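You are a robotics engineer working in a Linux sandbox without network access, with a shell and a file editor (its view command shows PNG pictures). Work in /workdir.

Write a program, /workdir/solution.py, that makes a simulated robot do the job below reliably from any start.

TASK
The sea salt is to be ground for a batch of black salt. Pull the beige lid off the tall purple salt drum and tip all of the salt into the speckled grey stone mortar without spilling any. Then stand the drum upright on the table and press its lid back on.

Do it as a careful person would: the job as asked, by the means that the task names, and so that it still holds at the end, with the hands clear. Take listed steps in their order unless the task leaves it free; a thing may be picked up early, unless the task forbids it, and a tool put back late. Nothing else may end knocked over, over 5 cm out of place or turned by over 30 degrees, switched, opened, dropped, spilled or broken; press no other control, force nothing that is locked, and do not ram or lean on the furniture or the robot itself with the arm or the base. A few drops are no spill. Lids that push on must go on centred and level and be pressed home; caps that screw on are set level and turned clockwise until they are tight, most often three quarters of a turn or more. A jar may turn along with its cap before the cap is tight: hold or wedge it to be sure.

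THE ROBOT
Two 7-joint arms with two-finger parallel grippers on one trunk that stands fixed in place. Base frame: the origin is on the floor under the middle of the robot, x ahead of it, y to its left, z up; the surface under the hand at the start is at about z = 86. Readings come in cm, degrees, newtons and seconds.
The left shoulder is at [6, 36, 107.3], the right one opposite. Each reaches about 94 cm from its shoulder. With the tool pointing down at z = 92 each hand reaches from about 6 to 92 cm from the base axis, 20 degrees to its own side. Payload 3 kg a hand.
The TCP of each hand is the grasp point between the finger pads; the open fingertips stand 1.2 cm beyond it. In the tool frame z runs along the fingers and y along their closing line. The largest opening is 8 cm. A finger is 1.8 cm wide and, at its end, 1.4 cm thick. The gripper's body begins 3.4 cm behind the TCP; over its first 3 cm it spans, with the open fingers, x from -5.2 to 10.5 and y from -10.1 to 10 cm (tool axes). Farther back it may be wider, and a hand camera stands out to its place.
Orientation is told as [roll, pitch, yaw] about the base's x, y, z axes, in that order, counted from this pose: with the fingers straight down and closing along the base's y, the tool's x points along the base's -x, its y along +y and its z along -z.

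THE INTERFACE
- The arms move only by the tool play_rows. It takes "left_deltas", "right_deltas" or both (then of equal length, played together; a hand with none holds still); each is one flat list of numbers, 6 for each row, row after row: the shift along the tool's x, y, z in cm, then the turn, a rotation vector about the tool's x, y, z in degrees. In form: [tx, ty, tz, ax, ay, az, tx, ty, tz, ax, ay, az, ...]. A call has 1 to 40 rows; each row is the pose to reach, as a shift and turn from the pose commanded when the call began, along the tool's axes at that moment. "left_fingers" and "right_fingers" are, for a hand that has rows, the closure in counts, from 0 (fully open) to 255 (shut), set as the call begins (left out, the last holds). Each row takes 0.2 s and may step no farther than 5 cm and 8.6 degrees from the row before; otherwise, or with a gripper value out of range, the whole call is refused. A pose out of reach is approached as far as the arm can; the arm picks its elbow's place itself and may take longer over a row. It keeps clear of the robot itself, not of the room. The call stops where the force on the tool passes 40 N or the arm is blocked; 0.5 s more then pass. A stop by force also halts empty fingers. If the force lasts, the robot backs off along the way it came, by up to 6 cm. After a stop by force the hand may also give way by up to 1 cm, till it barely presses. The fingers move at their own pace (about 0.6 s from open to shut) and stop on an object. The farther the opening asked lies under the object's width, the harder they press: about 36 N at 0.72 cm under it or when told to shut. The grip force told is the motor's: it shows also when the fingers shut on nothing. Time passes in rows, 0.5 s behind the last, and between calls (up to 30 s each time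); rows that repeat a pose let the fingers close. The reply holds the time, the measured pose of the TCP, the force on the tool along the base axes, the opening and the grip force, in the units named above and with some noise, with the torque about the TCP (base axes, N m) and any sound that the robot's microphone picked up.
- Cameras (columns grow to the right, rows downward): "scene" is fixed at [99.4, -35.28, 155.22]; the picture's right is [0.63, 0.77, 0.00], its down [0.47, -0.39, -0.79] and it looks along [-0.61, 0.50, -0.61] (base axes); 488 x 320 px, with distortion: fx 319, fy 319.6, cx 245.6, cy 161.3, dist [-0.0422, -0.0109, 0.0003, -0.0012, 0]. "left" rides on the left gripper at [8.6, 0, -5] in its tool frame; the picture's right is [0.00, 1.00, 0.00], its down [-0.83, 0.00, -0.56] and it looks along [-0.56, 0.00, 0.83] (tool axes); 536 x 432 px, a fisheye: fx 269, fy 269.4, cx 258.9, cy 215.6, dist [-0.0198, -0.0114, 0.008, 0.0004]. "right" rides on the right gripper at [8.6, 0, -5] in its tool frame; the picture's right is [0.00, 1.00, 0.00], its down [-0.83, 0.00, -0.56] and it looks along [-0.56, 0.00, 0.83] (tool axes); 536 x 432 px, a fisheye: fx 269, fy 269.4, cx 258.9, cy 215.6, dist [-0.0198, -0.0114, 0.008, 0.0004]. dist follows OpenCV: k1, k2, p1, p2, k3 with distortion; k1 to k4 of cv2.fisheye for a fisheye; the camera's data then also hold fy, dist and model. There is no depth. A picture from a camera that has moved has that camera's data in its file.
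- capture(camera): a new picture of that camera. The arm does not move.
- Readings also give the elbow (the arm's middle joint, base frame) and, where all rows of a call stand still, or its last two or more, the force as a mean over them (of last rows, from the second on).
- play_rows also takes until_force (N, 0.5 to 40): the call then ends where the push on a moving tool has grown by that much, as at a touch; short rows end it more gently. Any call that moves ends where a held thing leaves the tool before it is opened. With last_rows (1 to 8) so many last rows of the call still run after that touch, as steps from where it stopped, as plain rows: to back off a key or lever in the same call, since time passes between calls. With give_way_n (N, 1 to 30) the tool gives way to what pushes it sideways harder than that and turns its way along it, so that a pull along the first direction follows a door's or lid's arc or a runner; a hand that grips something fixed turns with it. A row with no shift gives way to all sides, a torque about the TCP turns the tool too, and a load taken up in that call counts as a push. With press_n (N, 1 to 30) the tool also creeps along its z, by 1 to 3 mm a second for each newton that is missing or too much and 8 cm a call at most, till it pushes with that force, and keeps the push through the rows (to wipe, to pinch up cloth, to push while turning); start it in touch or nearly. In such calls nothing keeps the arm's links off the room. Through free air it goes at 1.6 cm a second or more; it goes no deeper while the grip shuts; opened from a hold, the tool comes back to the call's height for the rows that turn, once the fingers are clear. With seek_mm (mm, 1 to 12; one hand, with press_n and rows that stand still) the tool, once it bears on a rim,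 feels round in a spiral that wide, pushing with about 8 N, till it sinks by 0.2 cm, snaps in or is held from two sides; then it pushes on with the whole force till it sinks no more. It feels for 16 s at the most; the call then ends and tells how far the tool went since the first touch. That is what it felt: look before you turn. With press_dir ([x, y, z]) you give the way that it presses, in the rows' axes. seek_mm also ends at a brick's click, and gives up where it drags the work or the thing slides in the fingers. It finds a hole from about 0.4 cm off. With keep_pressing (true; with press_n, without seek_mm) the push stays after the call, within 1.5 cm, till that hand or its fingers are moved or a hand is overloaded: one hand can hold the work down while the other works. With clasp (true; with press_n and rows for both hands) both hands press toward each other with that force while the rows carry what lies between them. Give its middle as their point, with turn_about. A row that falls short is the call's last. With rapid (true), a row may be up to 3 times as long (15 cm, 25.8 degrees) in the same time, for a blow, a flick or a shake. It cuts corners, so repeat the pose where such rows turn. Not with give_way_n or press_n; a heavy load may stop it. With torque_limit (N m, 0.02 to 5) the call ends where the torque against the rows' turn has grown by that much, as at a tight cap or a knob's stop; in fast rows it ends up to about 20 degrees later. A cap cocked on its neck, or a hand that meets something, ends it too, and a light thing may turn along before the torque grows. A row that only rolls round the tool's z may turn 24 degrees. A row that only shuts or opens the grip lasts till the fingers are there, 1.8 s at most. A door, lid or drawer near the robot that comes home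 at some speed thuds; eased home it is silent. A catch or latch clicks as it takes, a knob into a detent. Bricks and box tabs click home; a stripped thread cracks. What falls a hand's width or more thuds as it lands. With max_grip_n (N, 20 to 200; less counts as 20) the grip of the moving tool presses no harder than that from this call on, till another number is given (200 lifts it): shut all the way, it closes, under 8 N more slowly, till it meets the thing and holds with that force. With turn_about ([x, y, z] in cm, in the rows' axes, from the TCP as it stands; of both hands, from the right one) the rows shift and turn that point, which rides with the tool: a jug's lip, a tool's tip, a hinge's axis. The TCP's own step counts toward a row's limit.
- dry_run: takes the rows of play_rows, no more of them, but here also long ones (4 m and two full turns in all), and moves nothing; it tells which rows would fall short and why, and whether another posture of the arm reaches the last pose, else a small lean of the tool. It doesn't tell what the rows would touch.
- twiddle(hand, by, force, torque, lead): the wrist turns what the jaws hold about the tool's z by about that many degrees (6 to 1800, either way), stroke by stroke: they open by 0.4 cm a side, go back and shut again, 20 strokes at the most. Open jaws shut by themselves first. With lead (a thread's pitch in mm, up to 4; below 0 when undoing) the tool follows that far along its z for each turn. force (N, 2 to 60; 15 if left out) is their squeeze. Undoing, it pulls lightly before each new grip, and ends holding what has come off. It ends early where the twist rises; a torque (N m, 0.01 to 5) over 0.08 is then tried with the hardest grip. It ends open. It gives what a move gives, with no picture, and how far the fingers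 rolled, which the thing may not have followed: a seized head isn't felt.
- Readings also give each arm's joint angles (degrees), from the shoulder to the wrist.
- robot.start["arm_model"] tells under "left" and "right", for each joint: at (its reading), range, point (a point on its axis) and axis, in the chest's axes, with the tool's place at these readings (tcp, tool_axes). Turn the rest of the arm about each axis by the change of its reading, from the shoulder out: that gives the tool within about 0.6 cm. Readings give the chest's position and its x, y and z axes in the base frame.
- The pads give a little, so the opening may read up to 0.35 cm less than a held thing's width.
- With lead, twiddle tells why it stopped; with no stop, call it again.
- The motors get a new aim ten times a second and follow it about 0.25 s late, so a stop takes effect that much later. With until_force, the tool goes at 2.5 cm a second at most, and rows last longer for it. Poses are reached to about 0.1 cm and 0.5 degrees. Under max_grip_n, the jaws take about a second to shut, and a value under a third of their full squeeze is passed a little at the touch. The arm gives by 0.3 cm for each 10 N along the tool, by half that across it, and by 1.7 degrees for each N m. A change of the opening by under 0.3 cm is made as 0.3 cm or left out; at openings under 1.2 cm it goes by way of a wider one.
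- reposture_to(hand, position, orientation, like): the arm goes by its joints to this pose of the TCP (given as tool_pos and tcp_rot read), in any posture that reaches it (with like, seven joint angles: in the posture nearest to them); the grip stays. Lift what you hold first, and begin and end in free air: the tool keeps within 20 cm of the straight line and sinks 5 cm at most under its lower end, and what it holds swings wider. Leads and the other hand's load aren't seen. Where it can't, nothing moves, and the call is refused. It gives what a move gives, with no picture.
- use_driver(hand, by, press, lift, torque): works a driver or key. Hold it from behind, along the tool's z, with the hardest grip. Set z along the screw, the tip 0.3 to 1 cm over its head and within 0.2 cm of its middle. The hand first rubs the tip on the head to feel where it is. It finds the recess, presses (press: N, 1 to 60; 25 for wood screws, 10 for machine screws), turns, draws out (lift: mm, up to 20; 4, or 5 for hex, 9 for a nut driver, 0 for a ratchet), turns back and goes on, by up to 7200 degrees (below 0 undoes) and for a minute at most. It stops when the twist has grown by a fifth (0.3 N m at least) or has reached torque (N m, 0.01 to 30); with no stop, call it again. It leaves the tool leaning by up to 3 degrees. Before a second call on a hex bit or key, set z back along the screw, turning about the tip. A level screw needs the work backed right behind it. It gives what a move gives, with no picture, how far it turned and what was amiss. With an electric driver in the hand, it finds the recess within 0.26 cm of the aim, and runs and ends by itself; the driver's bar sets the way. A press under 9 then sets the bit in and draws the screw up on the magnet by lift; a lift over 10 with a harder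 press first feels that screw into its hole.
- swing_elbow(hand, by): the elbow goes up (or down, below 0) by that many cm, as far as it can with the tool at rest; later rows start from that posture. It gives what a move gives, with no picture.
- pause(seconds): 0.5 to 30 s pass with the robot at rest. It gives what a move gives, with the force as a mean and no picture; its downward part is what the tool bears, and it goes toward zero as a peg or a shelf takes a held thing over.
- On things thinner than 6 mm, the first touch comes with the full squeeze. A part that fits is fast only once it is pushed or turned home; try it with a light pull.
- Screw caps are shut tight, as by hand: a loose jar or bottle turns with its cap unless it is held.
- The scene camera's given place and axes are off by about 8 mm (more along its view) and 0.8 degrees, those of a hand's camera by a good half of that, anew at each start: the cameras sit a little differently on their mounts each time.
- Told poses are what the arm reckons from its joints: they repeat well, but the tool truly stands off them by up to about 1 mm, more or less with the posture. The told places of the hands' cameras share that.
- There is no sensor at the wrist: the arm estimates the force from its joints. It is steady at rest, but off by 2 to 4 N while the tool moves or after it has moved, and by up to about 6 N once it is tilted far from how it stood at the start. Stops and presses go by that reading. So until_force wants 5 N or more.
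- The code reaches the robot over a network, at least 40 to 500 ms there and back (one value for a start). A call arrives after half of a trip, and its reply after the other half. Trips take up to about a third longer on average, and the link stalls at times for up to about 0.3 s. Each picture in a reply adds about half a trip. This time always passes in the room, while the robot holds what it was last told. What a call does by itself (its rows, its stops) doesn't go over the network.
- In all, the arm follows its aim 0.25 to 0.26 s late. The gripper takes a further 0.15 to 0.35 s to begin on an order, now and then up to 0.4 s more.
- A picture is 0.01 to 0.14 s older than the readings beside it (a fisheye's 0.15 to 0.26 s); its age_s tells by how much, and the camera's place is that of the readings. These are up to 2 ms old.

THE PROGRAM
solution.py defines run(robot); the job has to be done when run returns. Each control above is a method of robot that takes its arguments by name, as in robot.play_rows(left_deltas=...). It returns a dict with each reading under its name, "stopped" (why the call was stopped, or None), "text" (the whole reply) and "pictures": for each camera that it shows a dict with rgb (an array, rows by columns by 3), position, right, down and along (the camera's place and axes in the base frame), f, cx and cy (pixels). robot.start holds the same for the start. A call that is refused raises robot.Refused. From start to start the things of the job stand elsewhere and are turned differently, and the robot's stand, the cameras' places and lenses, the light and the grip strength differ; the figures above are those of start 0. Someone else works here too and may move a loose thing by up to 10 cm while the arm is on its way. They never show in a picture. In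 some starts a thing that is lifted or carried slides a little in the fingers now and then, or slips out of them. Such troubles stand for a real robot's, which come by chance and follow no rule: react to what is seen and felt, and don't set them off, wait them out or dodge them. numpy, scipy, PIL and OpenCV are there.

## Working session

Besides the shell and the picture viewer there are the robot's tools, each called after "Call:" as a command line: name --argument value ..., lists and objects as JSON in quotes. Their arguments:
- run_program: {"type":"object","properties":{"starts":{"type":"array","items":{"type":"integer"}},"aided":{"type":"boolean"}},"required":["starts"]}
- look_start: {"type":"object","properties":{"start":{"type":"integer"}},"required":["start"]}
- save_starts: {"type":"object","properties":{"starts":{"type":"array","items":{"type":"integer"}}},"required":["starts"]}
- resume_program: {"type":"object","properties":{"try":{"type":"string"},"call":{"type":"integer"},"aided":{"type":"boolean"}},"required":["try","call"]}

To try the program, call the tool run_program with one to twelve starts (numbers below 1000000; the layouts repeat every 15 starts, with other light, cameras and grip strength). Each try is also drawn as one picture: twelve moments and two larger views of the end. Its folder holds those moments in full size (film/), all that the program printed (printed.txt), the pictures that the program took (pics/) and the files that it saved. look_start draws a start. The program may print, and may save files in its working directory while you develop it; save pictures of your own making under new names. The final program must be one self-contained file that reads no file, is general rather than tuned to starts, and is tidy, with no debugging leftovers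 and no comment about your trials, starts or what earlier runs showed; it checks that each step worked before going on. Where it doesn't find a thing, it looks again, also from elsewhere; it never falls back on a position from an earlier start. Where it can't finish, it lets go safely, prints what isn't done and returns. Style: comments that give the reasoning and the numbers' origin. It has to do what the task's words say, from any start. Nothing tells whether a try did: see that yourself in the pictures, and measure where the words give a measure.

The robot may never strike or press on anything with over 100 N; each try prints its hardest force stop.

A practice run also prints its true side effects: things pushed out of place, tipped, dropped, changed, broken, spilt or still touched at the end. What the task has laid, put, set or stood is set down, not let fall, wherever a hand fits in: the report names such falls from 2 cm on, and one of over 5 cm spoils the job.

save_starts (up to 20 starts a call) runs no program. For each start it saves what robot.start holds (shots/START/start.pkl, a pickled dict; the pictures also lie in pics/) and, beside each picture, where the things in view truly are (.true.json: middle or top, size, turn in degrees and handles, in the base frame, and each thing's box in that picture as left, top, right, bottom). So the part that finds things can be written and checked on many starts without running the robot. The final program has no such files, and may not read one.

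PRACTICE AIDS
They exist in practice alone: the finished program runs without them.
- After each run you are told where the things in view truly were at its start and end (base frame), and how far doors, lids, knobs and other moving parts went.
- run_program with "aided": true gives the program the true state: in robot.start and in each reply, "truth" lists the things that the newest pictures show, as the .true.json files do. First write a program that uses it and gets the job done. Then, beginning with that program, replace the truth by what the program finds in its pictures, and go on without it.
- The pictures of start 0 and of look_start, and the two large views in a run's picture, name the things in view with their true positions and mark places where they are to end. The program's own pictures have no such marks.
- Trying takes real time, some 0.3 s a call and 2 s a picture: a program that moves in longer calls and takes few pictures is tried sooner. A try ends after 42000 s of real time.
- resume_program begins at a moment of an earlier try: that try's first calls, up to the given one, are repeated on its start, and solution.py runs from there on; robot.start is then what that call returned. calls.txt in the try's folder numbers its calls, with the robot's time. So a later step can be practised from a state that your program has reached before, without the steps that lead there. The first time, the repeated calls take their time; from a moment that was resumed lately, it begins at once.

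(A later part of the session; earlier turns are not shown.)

```bash
cd /workdir && wc -l src/* && cat src/p1_head.py src/p2_arm.py
```

```text
   13 src/dev_e5.py
   88 src/dev_job1.py
  113 src/p1_head.py
  210 src/p2_arm.py
  271 src/p3_plan.py
  119 src/p4a_view.py
   74 src/p4b_fit.py
  131 src/p4c_find.py
   22 src/p4d_hand.py
   97 src/p5_robot.py
 1138 total
"""Pull the lid off the salt drum, tip the salt into the mortar, and shut the drum again.

The left hand holds the drum from the side and pours; the right hand takes the lid from
the opposite side and keeps it until it goes back on.  Every move near the table is first
tried on a model of the arm, against a map of the table made from this start's pictures.
Lengths are in cm, angles in degrees, forces in N, all in the base frame unless said.
"""
import warnings
from collections import namedtuple

import cv2
import numpy as np
from scipy import ndimage
from scipy.optimize import least_squares
from scipy.spatial.transform import Rotation

# Sizes of the things of the job, as measured on them.
TABLE_Z = 86.0
DRUM_RADIUS, DRUM_HEIGHT = 3.23, 13.6
MOUTH_RADIUS = 3.05
LID_RADIUS = 3.42
LID_EDGE = (3.35, 13.25)   # the lid's lower edge when it is home: radius, height over the drum's foot
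GOLD_RING = (12.65, 12.88)     # printed on the wall, between these heights
LID_MIDDLE = 13.6          # of the lid's rim, over the drum's foot, when it is home
LID_TOP = 13.9
MORTAR_RADIUS, MORTAR_HEIGHT = 6.7, 9.0
MORTAR_PROFILE = ((0, 4.3), (2.5, 5.3), (3.7, 6), (5, 6.4), (6.5, 6.6), (8, 6.7), (8.7, 6.5), (9, 6.2))   # height, radius

UP = np.array([0.0, 0.0, 1.0])
OPEN, SHUT = 0, 255


class Trouble(Exception):
    """The job can't go on; the message says why."""


# ---------------------------------------------------------------------------- poses

# A place p and axes R (as columns); both may carry leading axes for many poses at once.
Pose = namedtuple("Pose", "p R")
TOOL_AT_REST = np.diag([-1.0, 1.0, -1.0])   # the tool's axes at roll = pitch = yaw = 0


def about_z(angle):
    c, s = np.cos(np.radians(angle)), np.sin(np.radians(angle))
    R = np.zeros(np.shape(angle) + (3, 3))
    R[..., 0, 0], R[..., 0, 1], R[..., 1, 0], R[..., 1, 1], R[..., 2, 2] = c, -s, s, c, 1
    return R


def about_y(angle):
    c, s = np.cos(np.radians(angle)), np.sin(np.radians(angle))
    R = np.zeros(np.shape(angle) + (3, 3))
    R[..., 0, 0], R[..., 0, 2], R[..., 2, 0], R[..., 2, 2], R[..., 1, 1] = c, s, -s, c, 1
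    return R


def inverse(R):
    return np.swapaxes(R, -1, -2)


def turned(R, v):
    return (R @ np.asarray(v, float)[..., None])[..., 0]


def to_turn(R):
    """Rotation vector, in degrees."""
    return Rotation.from_matrix(R).as_rotvec(degrees=True)


def from_turn(turn):
    return Rotation.from_rotvec(turn, degrees=True).as_matrix()


def aim(heading, dip=0.0):
    """Tool axes with the fingers along a heading, dipped below level, and the camera on top."""
    return about_z(heading) @ about_y(np.asarray(dip) + 90.0) @ about_z(180.0)


def heading_of(R):
    """The heading that aim() was given: the closing line stays level, so it tells."""
    return np.degrees(np.arctan2(R[..., 0, 1], -R[..., 1, 1]))


def level(heading):
    return about_z(heading)[..., 0]


def on_table(xy, height=0.0):
    xy = np.asarray(xy, float)[..., :2]
    return np.concatenate([xy, np.zeros_like(xy[..., :1])], -1) + np.multiply.outer(TABLE_Z + np.asarray(height), UP)


def shifted(pose, by):
    return Pose(pose.p + by, pose.R)


def pick(pose, index):
    return Pose(pose.p[index], pose.R[index])


def way(*corners, step=3.0, turn=6.0):
    """Poses along straight legs from the first corner (left out) to the last."""
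    poses = []
    for a, b in zip(corners, corners[1:]):
        rotation = to_turn(b.R @ inverse(a.R))
        count = max(1, int(np.ceil(max(np.linalg.norm(b.p - a.p, axis=-1).max() / step,
                                       np.linalg.norm(rotation, axis=-1).max() / turn))))
        poses += [Pose(a.p + (b.p - a.p) * share, from_turn(rotation * share) @ a.R)
                  for share in np.arange(1, count + 1) / count]
    return poses


# ---------------------------------------------------------------------------- the arms

# The right arm, with the link lengths and ranges of robot.start["arm_model"].  The left
# arm at the same joint readings is its mirror image.
SHOULDER = np.array([6.0, -36.0, 107.3])
UPPER_ARM = np.array([8.25, 0.0, 31.6])
FOREARM = np.array([-8.25, 0.0, 38.4])
WRIST_TO_TCP = np.array([-8.8, 0.0, 20.7])
JOINT_LOW = np.array([-164.0, -99, -164, 6, -164, -33, -209])
JOINT_HIGH = np.array([164.0, 99, 164, 174, 164, 179, 119])
STRETCHED = np.degrees(np.arctan2(8.25, 31.6) + np.arctan2(8.25, 38.4))   # elbow, at full reach
MIRROR = np.array([1.0, -1.0, 1.0])

# Balls that cover the arm: joint (from 0), place in that joint's frame, radius.  The hand's
# follow the outline given for the gripper; the others are fitted to pictures of the arm.
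BALLS = np.array(
    [(1, 0, 0, 12, 6.5), (2, 0, 0, 20, 6.5), (2, 4, 0, 26, 6.5),                      # upper arm
     (3, 0, 0, 0, 6.5), (3, 0, 5, 0, 5.7), (3, 0, -5, 0, 5.7),                        # elbow
     (3, -8.25, 0, 8, 6), (3, -8.25, 0, 14, 5.8), (4, 0, 0, -21, 5.7),                # forearm
     (4, 0, 4.5, -16, 4.6), (4, 0, 7.5, -11, 3.8), (4, 0, 8.5, -6, 4),
     (4, 0, 8.2, 0, 5), (4, 0, 3, 0, 5), (4, 0, -0.8, 0, 5), (5, -4, 0, -1, 4.6),     # wrist
     (5, -8.8, 0, -4, 4.7), (5, -8.8, 0, 1, 4.7), (5, -8.8, 0, 5.5, 4.7),
     (6, 0, 0, -13, 4.5), (6, 0, -5, -12.3, 3.6), (6, 0, -7.5, -12.3, 2.8),           # flange
     (6, 0, 7, -11.5, 1.8),
     (6, -4, 0, -6.7, 2.2), (6, 9.3, 0, -6.5, 1.9), (6, 6, 0, -8.3, 1)]               # cameras
    + [(6, 0, y, -5.5, 2.4) for y in np.linspace(-8, 8, 7)]                           # gripper
    + [(6, 0, y, -8.3, 3.1) for y in np.linspace(-7.4, 7.4, 6)]
    + [(6, 0, y, z, 1.5) for y, z in ((4.7, 0), (-4.7, 0), (5.6, -2), (-5.6, -2))])   # fingers
BALL_RADII = BALLS[:, 4]


def as_right(hand, pose):
    """Mirrors a pose of the left hand into one of the right hand, and back."""
    return Pose(pose.p * MIRROR, pose.R * np.outer(MIRROR, MIRROR)) if hand == "left" else pose


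def joint_frames(q):
    """Origins and axes of the right arm's seven joints; the last origin is the TCP."""
    q = np.asarray(q, float)
    axes = [about_z(q[..., 0])]
    for k in range(1, 7):
        axes.append(axes[-1] @ (about_y if k % 2 else about_z)(q[..., k]))
    elbow = SHOULDER + axes[2] @ UPPER_ARM
    wrist = elbow + axes[3] @ FOREARM
    shoulder = np.broadcast_to(SHOULDER, elbow.shape)
    origins = [shoulder, shoulder, shoulder, elbow, wrist, wrist, wrist + axes[5] @ WRIST_TO_TCP]
    return np.stack(origins, -2), np.stack(axes, -3)


def tool_pose(hand, q):
    origins, axes = joint_frames(q)
    return as_right(hand, Pose(origins[..., 6, :], axes[..., 6, :, :]))


def arm_balls(hand, q):
    origins, axes = joint_frames(q)
    joint = BALLS[:, 0].astype(int)
    centres = origins[..., joint, :] + turned(axes[..., joint, :, :], BALLS[:, 1:4])
    return centres * MIRROR if hand == "left" else centres


def arm_as_obstacle(hand, q, with_lid=False):
    """Rows of centre and radius."""
    balls = np.c_[arm_balls(hand, q), BALL_RADII]
    return np.vstack([balls, np.r_[tool_pose(hand, q).p, LID_RADIUS + 1.0]]) if with_lid else balls


def joint_room(q):
    """Degrees left to the nearest joint limit, or to an all but stretched elbow."""
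    return np.minimum(np.minimum(q - JOINT_LOW, JOINT_HIGH - q).min(-1), q[..., 3] - STRETCHED)


def postures(hand, pose, spacing=4.0):
    """All postures that reach a pose, with the last joint sampled at this spacing."""
    pose = as_right(hand, pose)
    q7 = np.arange(JOINT_LOW[6] + spacing / 2, JOINT_HIGH[6], spacing)
    R6 = pose.R @ about_z(-q7)
    wrist = pose.p - SHOULDER - R6 @ WRIST_TO_TCP
    # The wrist's distance fixes the elbow; its direction, seen from the forearm and from
    # the hand, fixes joints 5 and 6; the shoulder makes up the rest.
    a, b = np.linalg.norm(UPPER_ARM), np.linalg.norm(FOREARM)
    bend = ((wrist ** 2).sum(-1) - a * a - b * b) / (2 * a * b)
    q4 = np.degrees(np.arccos(np.clip(bend, -1, 1))) + STRETCHED
    from_arm, from_hand = about_y(-q4) @ UPPER_ARM + FOREARM, turned(inverse(R6), wrist)
    sine = -from_hand[:, 1] / from_arm[:, 0]
    exists = (np.abs(bend) < 1) & (np.abs(sine) <= 1)
    roll = np.degrees(np.arcsin(np.clip(sine, -1, 1)))
    found = []
    for q5 in (roll, (360 - roll) % 360 - 180):
        q6 = np.degrees(np.arctan2(from_arm[:, 0] * np.cos(np.radians(q5)), from_arm[:, 2])
                        - np.arctan2(from_hand[:, 0], from_hand[:, 2]))
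        q6 = (q6 + 100) % 360 - 100
        R3 = R6 @ about_y(-q6) @ about_z(-q5) @ about_y(-q4)
        for sign in (1, -1):
            q1 = np.degrees(np.arctan2(sign * R3[:, 1, 2], sign * R3[:, 0, 2]))
            q2 = sign * np.degrees(np.arccos(np.clip(R3[:, 2, 2], -1, 1)))
            q3 = np.degrees(np.arctan2(sign * R3[:, 2, 1], -sign * R3[:, 2, 0]))
            found.append(np.c_[q1, q2, q3, q4, q5, q6, q7][exists])
    found = np.vstack(found)
    # Postures with the shoulder or the upper arm turned backwards are long to get into.
    return found[(joint_room(found) > 0) & (np.abs(found[:, 0]) < 100) & (np.abs(found[:, 2]) < 110)]


def follow(hand, q, poses):
    """The postures that play_rows goes through: it takes the least joint motion each time.

    q holds one first posture for each candidate; gives (candidate, pose, joint) and how
    far each candidate stays off its poses.
    """
    q, path, miss = np.array(q, float), [], np.zeros(len(q))
    for pose in poses:
        goal = as_right(hand, pose)
        for share in (0.5, 1.0, 1.0):
            origins, axes = joint_frames(q)
            spin = np.stack([axes[:, k, :, 1 if k % 2 else 2] for k in range(7)], 1)
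            jacobian_t = np.concatenate([np.cross(spin, origins[:, 6:] - origins) / 100, spin], -1)
            error = np.concatenate([(goal.p - origins[:, 6]) / 100,
                                    np.radians(to_turn(goal.R @ inverse(axes[:, 6])))], -1)
            damped = inverse(jacobian_t) @ jacobian_t + 1e-6 * np.eye(6)
            q = q + share * np.degrees((jacobian_t @ np.linalg.solve(damped, error[..., None]))[..., 0])
        miss = np.maximum(miss, 100 * np.linalg.norm(error, axis=-1))
        path.append(q)
    return np.stack(path, 1), miss


# ---------------------------------------------------------------------------- clearance

# The part of the room that is mapped, in cells of 1 cm: all that the hands can get near.
MAP_X, MAP_Y, MAP_Z = np.arange(25.0, 116), np.arange(-60.0, 81), TABLE_Z + np.arange(0.0, 45)


class Room:
    """Distances to the table, the mapped clutter, upright cylinders and the other arm."""

    def __init__(self, clutter, cylinders=(), balls=()):
        self.clutter, self.cylinders, self.balls = clutter, tuple(cylinders), balls

    def with_drum(self, xy):
        return Room(self.clutter, self.cylinders + ((xy, LID_RADIUS, LID_TOP),), self.balls)

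    def with_arm(self, hand, q, with_lid=False):
        return Room(self.clutter, self.cylinders, arm_as_obstacle(hand, q, with_lid))

    def gap(self, centres, radii, table=True):
        """Least clearance of balls; their last axis is taken together."""
        cell = np.moveaxis(centres - [MAP_X[0], MAP_Y[0], MAP_Z[0]], -1, 0)
        gap = ndimage.map_coordinates(self.clutter, cell, order=1, mode="constant", cval=50.0)
        if table:
            gap = np.minimum(gap, centres[..., 2] - TABLE_Z)
        for xy, radius, height in self.cylinders:
            beside = np.linalg.norm(centres[..., :2] - xy, axis=-1) - radius
            above = centres[..., 2] - TABLE_Z - height
            gap = np.minimum(gap, np.hypot(np.maximum(beside, 0), np.maximum(above, 0))
                             + np.minimum(np.maximum(beside, above), 0))
        squares = (centres ** 2).sum(-1)
        for ball in self.balls:
            gap = np.minimum(gap, np.sqrt(np.abs(squares - 2 * centres @ ball[:3] + ball[:3] @ ball[:3])) - ball[3])
        return (gap - radii).min(-1)


def drum_outline(grip):
    """Points on the drum's foot, waist and mouth, in the frame of the hand that has it."""
    ring = DRUM_RADIUS * level(np.arange(0, 360, 30))
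    points = np.vstack([ring + UP * height for height in np.linspace(0, DRUM_HEIGHT, 5)])
    return grip.p + points @ grip.R.T


# A move is acceptable from the least figures on, and no better beyond the ample ones.
# 0.7 cm is over twice the error of a place seen from near by, and the balls are generous.
LEAST_GAP, AMPLE_GAP = 0.7, 1.8
LEAST_JOINT_ROOM, AMPLE_JOINT_ROOM = 5.0, 20.0
LARGEST_JOINT_STEP = 18.0      # in one row; more means that the arm is near a singularity


def rate(hand, q, poses, room, load=None):
    """Merit (0 to 1, or -inf) of going through poses from each posture, and the last postures.

    load holds points on a held thing, in the tool's frame, for all or for each candidate.
    """
    path, miss = follow(hand, q, poses)
    steps = np.abs(np.diff(np.concatenate([np.asarray(q)[:, None], path], 1), axis=1)).max((1, 2))
    joints = joint_room(path).min(1)
    sound = (miss < 0.5) & (steps < LARGEST_JOINT_STEP) & (joints > LEAST_JOINT_ROOM)
    gap = np.zeros(len(path))
    for part in np.array_split(np.flatnonzero(sound), 1 + sound.sum() // 200):
        if len(part):
            gap[part] = room.gap(arm_balls(hand, path[part]), BALL_RADII).min(1)
        if len(part) and load is not None:
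            tool = tool_pose(hand, path[part])
            held = np.broadcast_to(load, (len(path),) + load.shape[-2:])[part, None]
            points = tool.p[:, :, None] + held @ inverse(tool.R)
            gap[part] = np.minimum(gap[part], room.gap(points, 0.0, table=False).min(1))
    merit = np.minimum(gap / AMPLE_GAP, 1) * (0.5 + 0.5 * np.minimum(joints / AMPLE_JOINT_ROOM, 1))
    return np.where(sound & (gap > LEAST_GAP), merit, -np.inf), path[:, -1]


def plan_swing(hand, start, goal, room):
    """Postures by which the arm gets to another one in free air, or None."""
    share = np.linspace(0, 1, 41)[:, None]
    # Leaning the shoulder back half way there raises the hand over what is in between.
    ways = [start + (goal - start) * share - np.sin(np.pi * share) * [0, back, 0, 0, 0, 0, 0] for back in (0, 12, 24, 40)]
    gaps = [room.gap(arm_balls(hand, q), BALL_RADII) if joint_room(q).min() > 0 else np.zeros(41) for q in ways]
    best = int(np.argmax([min(gap[4:-4].min(), gap.min() + 2, 5.0) for gap in gaps]))
    if gaps[best][1:].min() < min(LEAST_GAP, gaps[0][0]):
        return None
    # In legs of 40 degrees at most, the arm can't stray far from the way that was checked.
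    legs = int(np.ceil(np.abs(np.diff(ways[best], axis=0)).max() + 1e-6))
    return list(ways[best][np.linspace(0, 40, legs + 1).round().astype(int)[1:]])
```

```bash
cd /workdir && cat src/p3_plan.py src/p5_robot.py
```

```text
# ---------------------------------------------------------------------------- planning

def grip_of(dip, height, depth):
    """The drum's foot and axes in the frame of a hand that has it at this dip and height.

    depth is how far the drum's axis lies beyond the TCP.
    """
    R = aim(0.0, dip)
    return Pose(R.T @ (depth * R[:, 2] - height * UP), R.T)


def holding(grip, foot, axes):
    """The tool pose that puts the held drum's foot there, with these axes."""
    R = axes @ inverse(grip.R)
    return Pose(foot - turned(R, grip.p), R)


# The pads reach from 0.55 behind the TCP to 1.15 beyond it, and the palm is 3.4 behind it.
# With the axis 0.45 beyond the TCP the drum is on the pads and 0.55 clear of the palm; a dip
# brings the palm's edge nearer, so it is slight.  At 8 cm the wrist clears the table by 3.
SIDE_GRIPS = [grip_of(0, 8.0, 0.45), grip_of(0, 9.3, 0.45), grip_of(8, 8.0, 0.6), grip_of(8, 9.3, 0.6)]
# Grips at the top, as deep as the palm allows: only to fetch the drum out of a tight place.
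TOP_GRIPS = [grip_of(90, 11.4, 0.3), grip_of(70, 11.8, 0.3), grip_of(50, 13.3, 0.3), grip_of(30, 13.3, 0.3)]
STAND_OFF = 3.0        # from here the open fingers pass the lid with over 1 cm to either side
HOVER_UP, HOVER_BACK = 13.0, 5.0      # from there: the hand is above the lid and sees the whole drum
CARRY_LIFTS = (2.0, MORTAR_HEIGHT + 2.5)     # just off the table, or over the mortar

LID_DIP = 55.0         # the lid hand leans away from the other hand's camera, and its own looks down
LID_PULL = 3.0         # the two arms give by about 1.8 cm before 25 N are reached
LID_PEEK = 7.1         # back from the drum: the lid hand's camera is over its wall and sees all its bottom
LID_AWAY = 14.0        # from here on the drum can be lifted past the lid

POUR_LOOK, POUR_SLOW, POUR_END = 60.0, 85.0, 140.0    # tilts; salt lies at rest up to 25 degrees
LIP_OVER_RIM = 1.5
LIP_SHORT = 2.0        # of the mortar's middle: the grains fly on by about that much
LIP_SHORT_TO_LOOK = 8.0     # the drum hides nothing of the mortar from there


def grasp_corners(grasp):
    """Hover, stand-off and grasp pose."""
    near = shifted(grasp, -STAND_OFF * grasp.R[..., 2])
    return shifted(near, HOVER_UP * UP - HOVER_BACK * level(heading_of(grasp.R))), near, grasp


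def lid_pose(xy, heading):
    """The right hand on the seated lid.  It faces the left hand, so both centre the drum alike."""
    R = aim(heading + 180.0, LID_DIP)
    # The pads' middle is 0.3 beyond the TCP.  The rim goes 0.45 over it, so it has room to slide down.
    return Pose(on_table(xy, LID_MIDDLE - 0.45) - 0.3 * R[..., 2], R)


LidCorners = namedtuple("LidCorners", "seated off peek away high")


def lid_corners(seated):
    """From the seated lid up, and back out of the other hand's way."""
    off = shifted(seated, LID_PULL * UP)
    back = -level(heading_of(seated.R))
    return LidCorners(seated, off, shifted(off, LID_PEEK * back), shifted(off, LID_AWAY * back),
                      shifted(off, (LID_AWAY + 3.0) * back + 12.0 * UP))


def waiting_ways(corners):
    """Ways for the lid to where it can wait during the pour; the short and low ones first."""
    return [[corners.away], [corners.away, corners.high]] + [
        [corners.away, corners.high, shifted(corners.high, (x, y, 0.0))] for x, y in ((-4, -14), (-12, -24), (0, -28), (-6, -40))]


def lid_outline(R):
    """Points round the held lid, in the frame of the hand, whose axes are R."""
    return LID_RADIUS * level(np.arange(0, 360, 45)) @ R


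def pour_pose(grip, mortar, heading, skew, tilt, short=LIP_SHORT):
    """The left hand with the drum tipped toward heading + skew, all of it above the mortar's rim."""
    toward = level(heading + skew)
    tip = from_turn(np.cross(UP, toward) * tilt)
    height = MORTAR_HEIGHT + LIP_OVER_RIM + DRUM_HEIGHT * max(np.cos(np.radians(tilt)), 0.0)
    lip = on_table(mortar, height) - short * toward
    return holding(grip, lip - turned(tip, DRUM_HEIGHT * UP + DRUM_RADIUS * toward), tip @ about_z(heading))


def pour_approach(grip, mortar, heading, skew):
    """From upright before the mortar to the tilt at which the hand's camera sees it."""
    return [pour_pose(grip, mortar, heading, skew, tilt, LIP_SHORT_TO_LOOK)
            for tilt in np.arange(0.0, POUR_LOOK + 1, 5.0)]


def pour_tipping(grip, mortar, heading, skew, spacing=5.0):
    """On from there: the lip is in its place before the salt can begin to run."""
    return [pour_pose(grip, mortar, heading, skew, tilt,
                      np.interp(tilt, (POUR_LOOK, POUR_LOOK + 15), (LIP_SHORT_TO_LOOK, LIP_SHORT)))
            for tilt in np.arange(POUR_LOOK + spacing, POUR_END + spacing / 2, spacing)]


def raised(tool, grip, height):
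    """The tool's pose, moved up or down till the held drum's foot is that high over the table."""
    return shifted(tool, np.multiply.outer(TABLE_Z + height - (tool.p + turned(tool.R, grip.p))[..., 2], UP))


Pour = namedtuple("Pour", "merit which heading skew")


def plan_pour(q, grip, mortar, room):
    """The best pour from any of some postures that hold the drum upright.

    The drum tips away from the hand, which so stays above it and clear of the mortar.
    """
    which, heading, skew = (a.ravel() for a in np.meshgrid(
        np.arange(len(q)), np.arange(-130.0, -9, 12), (-45.0, -30.0, -15.0, 0.0)))
    now = tool_pose("left", q[which])
    approach = pour_approach(grip, mortar, heading, skew)
    poses = way(now, raised(now, grip, CARRY_LIFTS[1]), approach[0], step=4.0) + approach[1:]
    merit, _ = rate("left", q[which], poses + pour_tipping(grip, mortar, heading, skew), room, drum_outline(grip))
    best = np.argmax(merit - 1e-3 * np.abs(heading - heading_of(now.R)) - 1e-3 * np.abs(skew + 25))
    return Pour(merit[best], which[best], heading[best], skew[best])


def plan_wait(left, right, corners, grip, mortar, room, enough):
    """Where the lid is to wait so that there is a pour: the number of that way, and the pour."""
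    best = (None, Pour(-np.inf, 0, 0.0, 0.0))
    for number, lid_way in enumerate(waiting_ways(corners)):
        poses = way(tool_pose("right", right), *lid_way, step=4.0)
        clear, ends = rate("right", right[None], poses, room, lid_outline(corners.seated.R))
        if clear[0] > 0:
            pour = plan_pour(left[None], grip, mortar, room.with_arm("right", ends[0], with_lid=True))
            best = max(best, (number, pour), key=lambda option: option[1].merit)
            if pour.merit >= enough:
                break
    return best


def plan_lid(xy, heading, room):
    """Merit of the right hand's way to the lid, and its postures on the lid and at the start of that way."""
    corners = lid_corners(lid_pose(xy, heading))
    q = postures("right", corners.seated, spacing=8.0)
    if not len(q):
        return -np.inf, None, None
    merit, ends = rate("right", q, way(*corners, step=4.0), room)
    best = np.argmax(merit - 1e-3 * np.abs(ends[:, 2]))     # of equals, the one with the elbow on top
    return merit[best], q[best], ends[best]


# A place and a hold from which the drum can be opened, poured and shut, with the postures
# in which the two hands begin their ways to the drum and to its lid.
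Station = namedtuple("Station", "xy heading grip left right")


def plan_station(xy, heading, mortar, room, enough):
    merit, on_lid, over_lid = plan_lid(xy, heading, room)
    if merit < enough:
        return None
    for grip in SIDE_GRIPS[:2]:
        corners = grasp_corners(holding(grip, on_table(xy), about_z(heading)))
        q = postures("left", corners[2], spacing=4.0)
        q = q[(q[:, 4] > 0) & (np.abs(q[:, 2]) < 80)]       # only this wrist can roll far enough to pour
        if not len(q):
            continue
        merit, hover = rate("left", q, way(*corners[::-1]), room)
        good = np.flatnonzero(merit >= max(enough, merit.max() - 0.15))
        if len(good):
            good = good[np.argsort(q[good, 2])][np.unique(np.linspace(0, len(good) - 1, 3).astype(int))]
            pour = plan_pour(q[good], grip, mortar, room)
            k, lid = good[pour.which], lid_corners(lid_pose(xy, heading))
            if pour.merit >= enough and plan_wait(q[k], on_lid, lid, grip, mortar, room, enough)[1].merit >= enough:
                return Station(np.array(xy), heading, grip, hover[k], over_lid)
    return None


def work_places(drum, mortar, room, table):
    """Places and headings that have room for the left hand, the handiest first.

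    Headings round -65 put the forearm along the closing line, so that its roll does the pour.
    """
    spots = np.array([drum] + [(x, y) for x in np.arange(46.0, 74, 3) for y in np.arange(-17.0, 35, 3)])
    spots = spots[(inside(table, spots) > 10) & (room.gap(on_table(spots, 3.0)[:, None], DRUM_RADIUS, table=False) > 2.0)]
    options = []
    for xy in spots:
        for heading in (-80.0, -65.0, -50.0):
            corners = grasp_corners(holding(SIDE_GRIPS[0], on_table(xy), about_z(heading)))
            q = postures("left", corners[2], spacing=12.0)
            q = q[(joint_room(q) > 15) & (q[:, 4] > 0)]
            if not len(q):
                continue
            balls = arm_balls("left", q[np.argmin(np.abs(q[:, 2]))])
            gap = min(room.gap(balls + corner.p - corners[2].p, BALL_RADII, table=False) for corner in corners[1:])
            lid_way = xy + np.outer(np.linspace(0, LID_AWAY, 8), level(heading)[:2])
            over_mortar = max(MORTAR_RADIUS + 2 * LID_RADIUS - np.linalg.norm(lid_way - mortar, axis=1).min(), 0)
            # Room counts most, and a lid that isn't carried over the mortar; then short ways.
            carry = np.linalg.norm(xy - drum)
            cost = (8 * max(4.0 - gap, 0) + 3 * over_mortar + 0.3 * np.linalg.norm(xy - mortar) + 0.3 * carry
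                    + 4 * (carry > 0) + 0.1 * abs(heading + 65) + 0.5 * max(xy[0] - 64, 0))
            if gap > 1.5:
                options.append((cost, xy, heading))
    return [option[1:] for option in sorted(options, key=lambda option: option[0])]


def plan_stations(drum, mortar, room, table, count=4):
    """A few stations, well apart; just one if the drum stands at the best already."""
    places, stations = work_places(drum, mortar, room, table), []
    for enough in (0.75, 0.4):
        tried = []
        for xy, heading in places:
            if (all(np.linalg.norm(xy - station.xy) > 7 for station in stations) and len(tried) < 20
                    and all(np.linalg.norm(xy - old) > 4 or heading != old_heading for old, old_heading in tried)):
                tried.append((xy, heading))
                stations += filter(None, [plan_station(xy, heading, mortar, room, enough)])
                if len(stations) == count or stations and np.allclose(stations[0].xy, drum):
                    return stations
    return stations


def carry_corners(start, goal, lift):
    lift = np.multiply.outer(lift, UP)
    return start, shifted(start, lift), shifted(goal, lift), goal


def grasps(hand, grip_list, drum, room):
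    """Ways to take the drum, best first: merits, grips, headings, and postures at it and over it."""
    style, heading, q = [], [], []
    for k, grip in enumerate(grip_list):
        for angle in np.arange(-180.0, 180, 5 if grip_list is SIDE_GRIPS else 15):
            found = postures(hand, holding(grip, on_table(drum), about_z(angle)), spacing=6.0)
            found = found[joint_room(found) > LEAST_JOINT_ROOM]
            if len(found):
                gap = np.minimum(room.gap(arm_balls(hand, found), BALL_RADII), AMPLE_GAP)
                order = np.argsort(-gap - 0.02 * np.minimum(joint_room(found), 30) + 0.002 * np.abs(found[:, 2]))
                for i in order[gap[order] > LEAST_GAP][:6:2]:
                    style, heading, q = style + [k], heading + [angle], q + [found[i]]
    if not q:
        return []
    merit, hover = rate(hand, q, way(*grasp_corners(tool_pose(hand, np.array(q)))[::-1], step=2.0), room)
    # The grips are listed best first, and a heading like a station's saves a swing.
    liking = merit - 0.04 * np.array(style) - 1e-3 * np.abs(np.add(heading, 65))
    return [(merit[k], grip_list[style[k]], heading[k], q[k], hover[k]) for k in np.argsort(-liking) if merit[k] > 0]


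Fetch = namedtuple("Fetch", "merit hand grip heading hover station last_heading lift")


def plan_carry(hand, grasp, stations, room):
    """The best way to take the drum, upright, from a grasp to a station, and to leave it there."""
    grasp_merit, grip, heading, q, hover = grasp
    spot, lift, swing = (a.ravel() for a in np.meshgrid(np.arange(len(stations)), CARRY_LIFTS, (-50.0, -25, 0, 25, 50)))
    goal = holding(grip, on_table([stations[k].xy for k in spot]), about_z(heading + swing))
    q = np.tile(q, (len(spot), 1))
    merit, ends = rate(hand, q, way(*carry_corners(tool_pose(hand, q), goal, lift), step=4.0), room, drum_outline(grip))
    merit = np.minimum(np.minimum(merit, grasp_merit), rate(hand, ends, way(*grasp_corners(goal)[::-1]), room)[0])
    merit = merit - 0.02 * spot - 0.01 * lift - 2e-4 * np.abs(swing)      # a low carry is the safest
    k = np.argmax(merit)
    return Fetch(merit[k], hand, grip, heading, hover, stations[spot[k]], heading + swing[k], lift[k])


def plan_fetch(drum, stations, rooms, can_swing):
    """How to bring the drum to a station: with the left hand and from the side, if that has room."""
    best = None
    for hand in ("left", "right"):
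        for grip_list in (SIDE_GRIPS, TOP_GRIPS):
            options = grasps(hand, grip_list, drum, rooms[hand])
            for grasp in options[:8] + options[8:60:4]:
                if (best is None or grasp[0] > best.merit) and can_swing(hand, grasp[4]):
                    fetch = plan_carry(hand, grasp, stations, rooms[hand])
                    if fetch.merit > (0 if best is None else best.merit):
                        best = fetch
                    if fetch.merit > 0.85:
                        return best
        if best is not None and best.merit > 0.3:
            break
    return best


# ---------------------------------------------------------------------------- the robot

class Stopped(Trouble):
    """A move ended before its last row."""


def other(hand):
    return "right" if hand == "left" else "left"


class Body:
    """The robot's controls in terms of poses in the base frame, and its newest readings."""

    def __init__(self, robot):
        self.robot, self.now, self.heard = robot, robot.start, ""
        # Rows count from the commanded pose, which no reading tells, so it is kept here.
        self.commanded = {hand: self.pose(hand) for hand in ("left", "right")}

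    def pose(self, hand):
        turn = Rotation.from_euler("xyz", self.now[f"{hand}_tcp_rot"], degrees=True)
        return Pose(np.array(self.now[f"{hand}_tool_pos"]), turn.as_matrix() @ TOOL_AT_REST)

    def joints(self, hand):
        return np.array(self.now[f"{hand}_joint angles"])

    def force(self, hand):
        return np.array(self.now[f"{hand}_contact_force"])

    def opening(self, hand):
        return self.now[f"{hand}_finger_gap"]

    def note(self, reply):
        self.now = reply
        self.heard += "".join(line for line in reply["text"].splitlines() if line.startswith("heard"))

    def play(self, hand, poses, fingers=None, **options):
        """Goes through the poses.  With until_force a stop is an answer (True), else a fault."""
        for first in range(0, len(poses), 40):
            base, rows = self.commanded[hand], poses[first:first + 40]
            options[f"{hand}_deltas"] = [float(value) for pose in rows for value in
                                         (*(base.R.T @ (pose.p - base.p)), *to_turn(base.R.T @ pose.R))]
            if fingers is not None:
                options[f"{hand}_fingers"] = fingers
            self.note(self.robot.play_rows(**options))
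            why = self.now["stopped"] or ("out of reach" if "out of reach" in self.now["text"] else None)
            self.commanded[hand] = self.pose(hand) if why else rows[-1]
            if why and "until_force" in options and "as was asked" in why:
                return True
            if why:
                raise Stopped(f"the {hand} hand's move ended early: {why}")
        return False

    def move(self, hand, *corners, step=3.0, turn=6.0, **options):
        return self.play(hand, way(self.commanded[hand], *corners, step=step, turn=turn), **options)

    def set_fingers(self, hand, closure, **options):
        # Six rows: up to 0.75 s till the gripper begins; a further 0.5 s follow each call.
        self.play(hand, [self.commanded[hand]] * 6, closure, **options)

    def swing(self, hand, goal, room):
        """Goes by the joints to a posture, over a way that is clear on the model."""
        start = self.joints(hand)
        share = np.linspace(0, 1, 41)[:, None]
        # Leaning the shoulder back half way there raises the hand over what is in between.
        ways = [start + (goal - start) * share - np.sin(np.pi * share) * [0, back, 0, 0, 0, 0, 0] for back in (0, 12, 24, 40)]
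        gaps = [room.gap(arm_balls(hand, q), BALL_RADII) if joint_room(q).min() > 0 else np.zeros(1) for q in ways]
        best = int(np.argmax([min(gap[4:-4].min(initial=gap.min() + 2), 5.0) for gap in gaps]))
        if gaps[best].min() < LEAST_GAP:
            raise Trouble(f"there is no clear way for the {hand} arm")
        # In legs of 40 degrees at most, the arm can't stray far from the way that was checked.
        legs = int(np.ceil(np.abs(np.diff(ways[best], axis=0)).max() + 1e-6))
        for q in ways[best][np.linspace(0, 40, legs + 1).round().astype(int)[1:]]:
            pose = tool_pose(hand, q)
            with warnings.catch_warnings():
                warnings.simplefilter("ignore")     # a level hand is at the pole of these angles
                angles = Rotation.from_matrix(pose.R @ TOOL_AT_REST).as_euler("xyz", degrees=True)
            self.note(self.robot.reposture_to(hand=hand, position=pose.p.tolist(),
                                              orientation=angles.tolist(), like=q.tolist()))
            self.commanded[hand] = self.pose(hand) if self.now["stopped"] else pose
            if self.now["stopped"]:
                raise Stopped(f"the {hand} arm's swing ended early: {self.now['stopped']}")

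    def swing_to(self, hand, pose, room):
        """The same, to the roomy posture for a pose that is nearest to the present one."""
        q = postures(hand, pose)
        if not len(q):
            raise Trouble(f"the {hand} hand can't reach {pose.p.round()}")
        cost = np.linalg.norm(q - self.joints(hand), axis=1) + 10 * np.maximum(AMPLE_JOINT_ROOM - joint_room(q), 0)
        self.swing(hand, q[np.argmin(cost)], room)

    def pause(self, seconds):
        self.note(self.robot.pause(seconds=seconds))

    def picture(self, camera):
        return self.robot.capture(camera=camera)["pictures"][camera]
```

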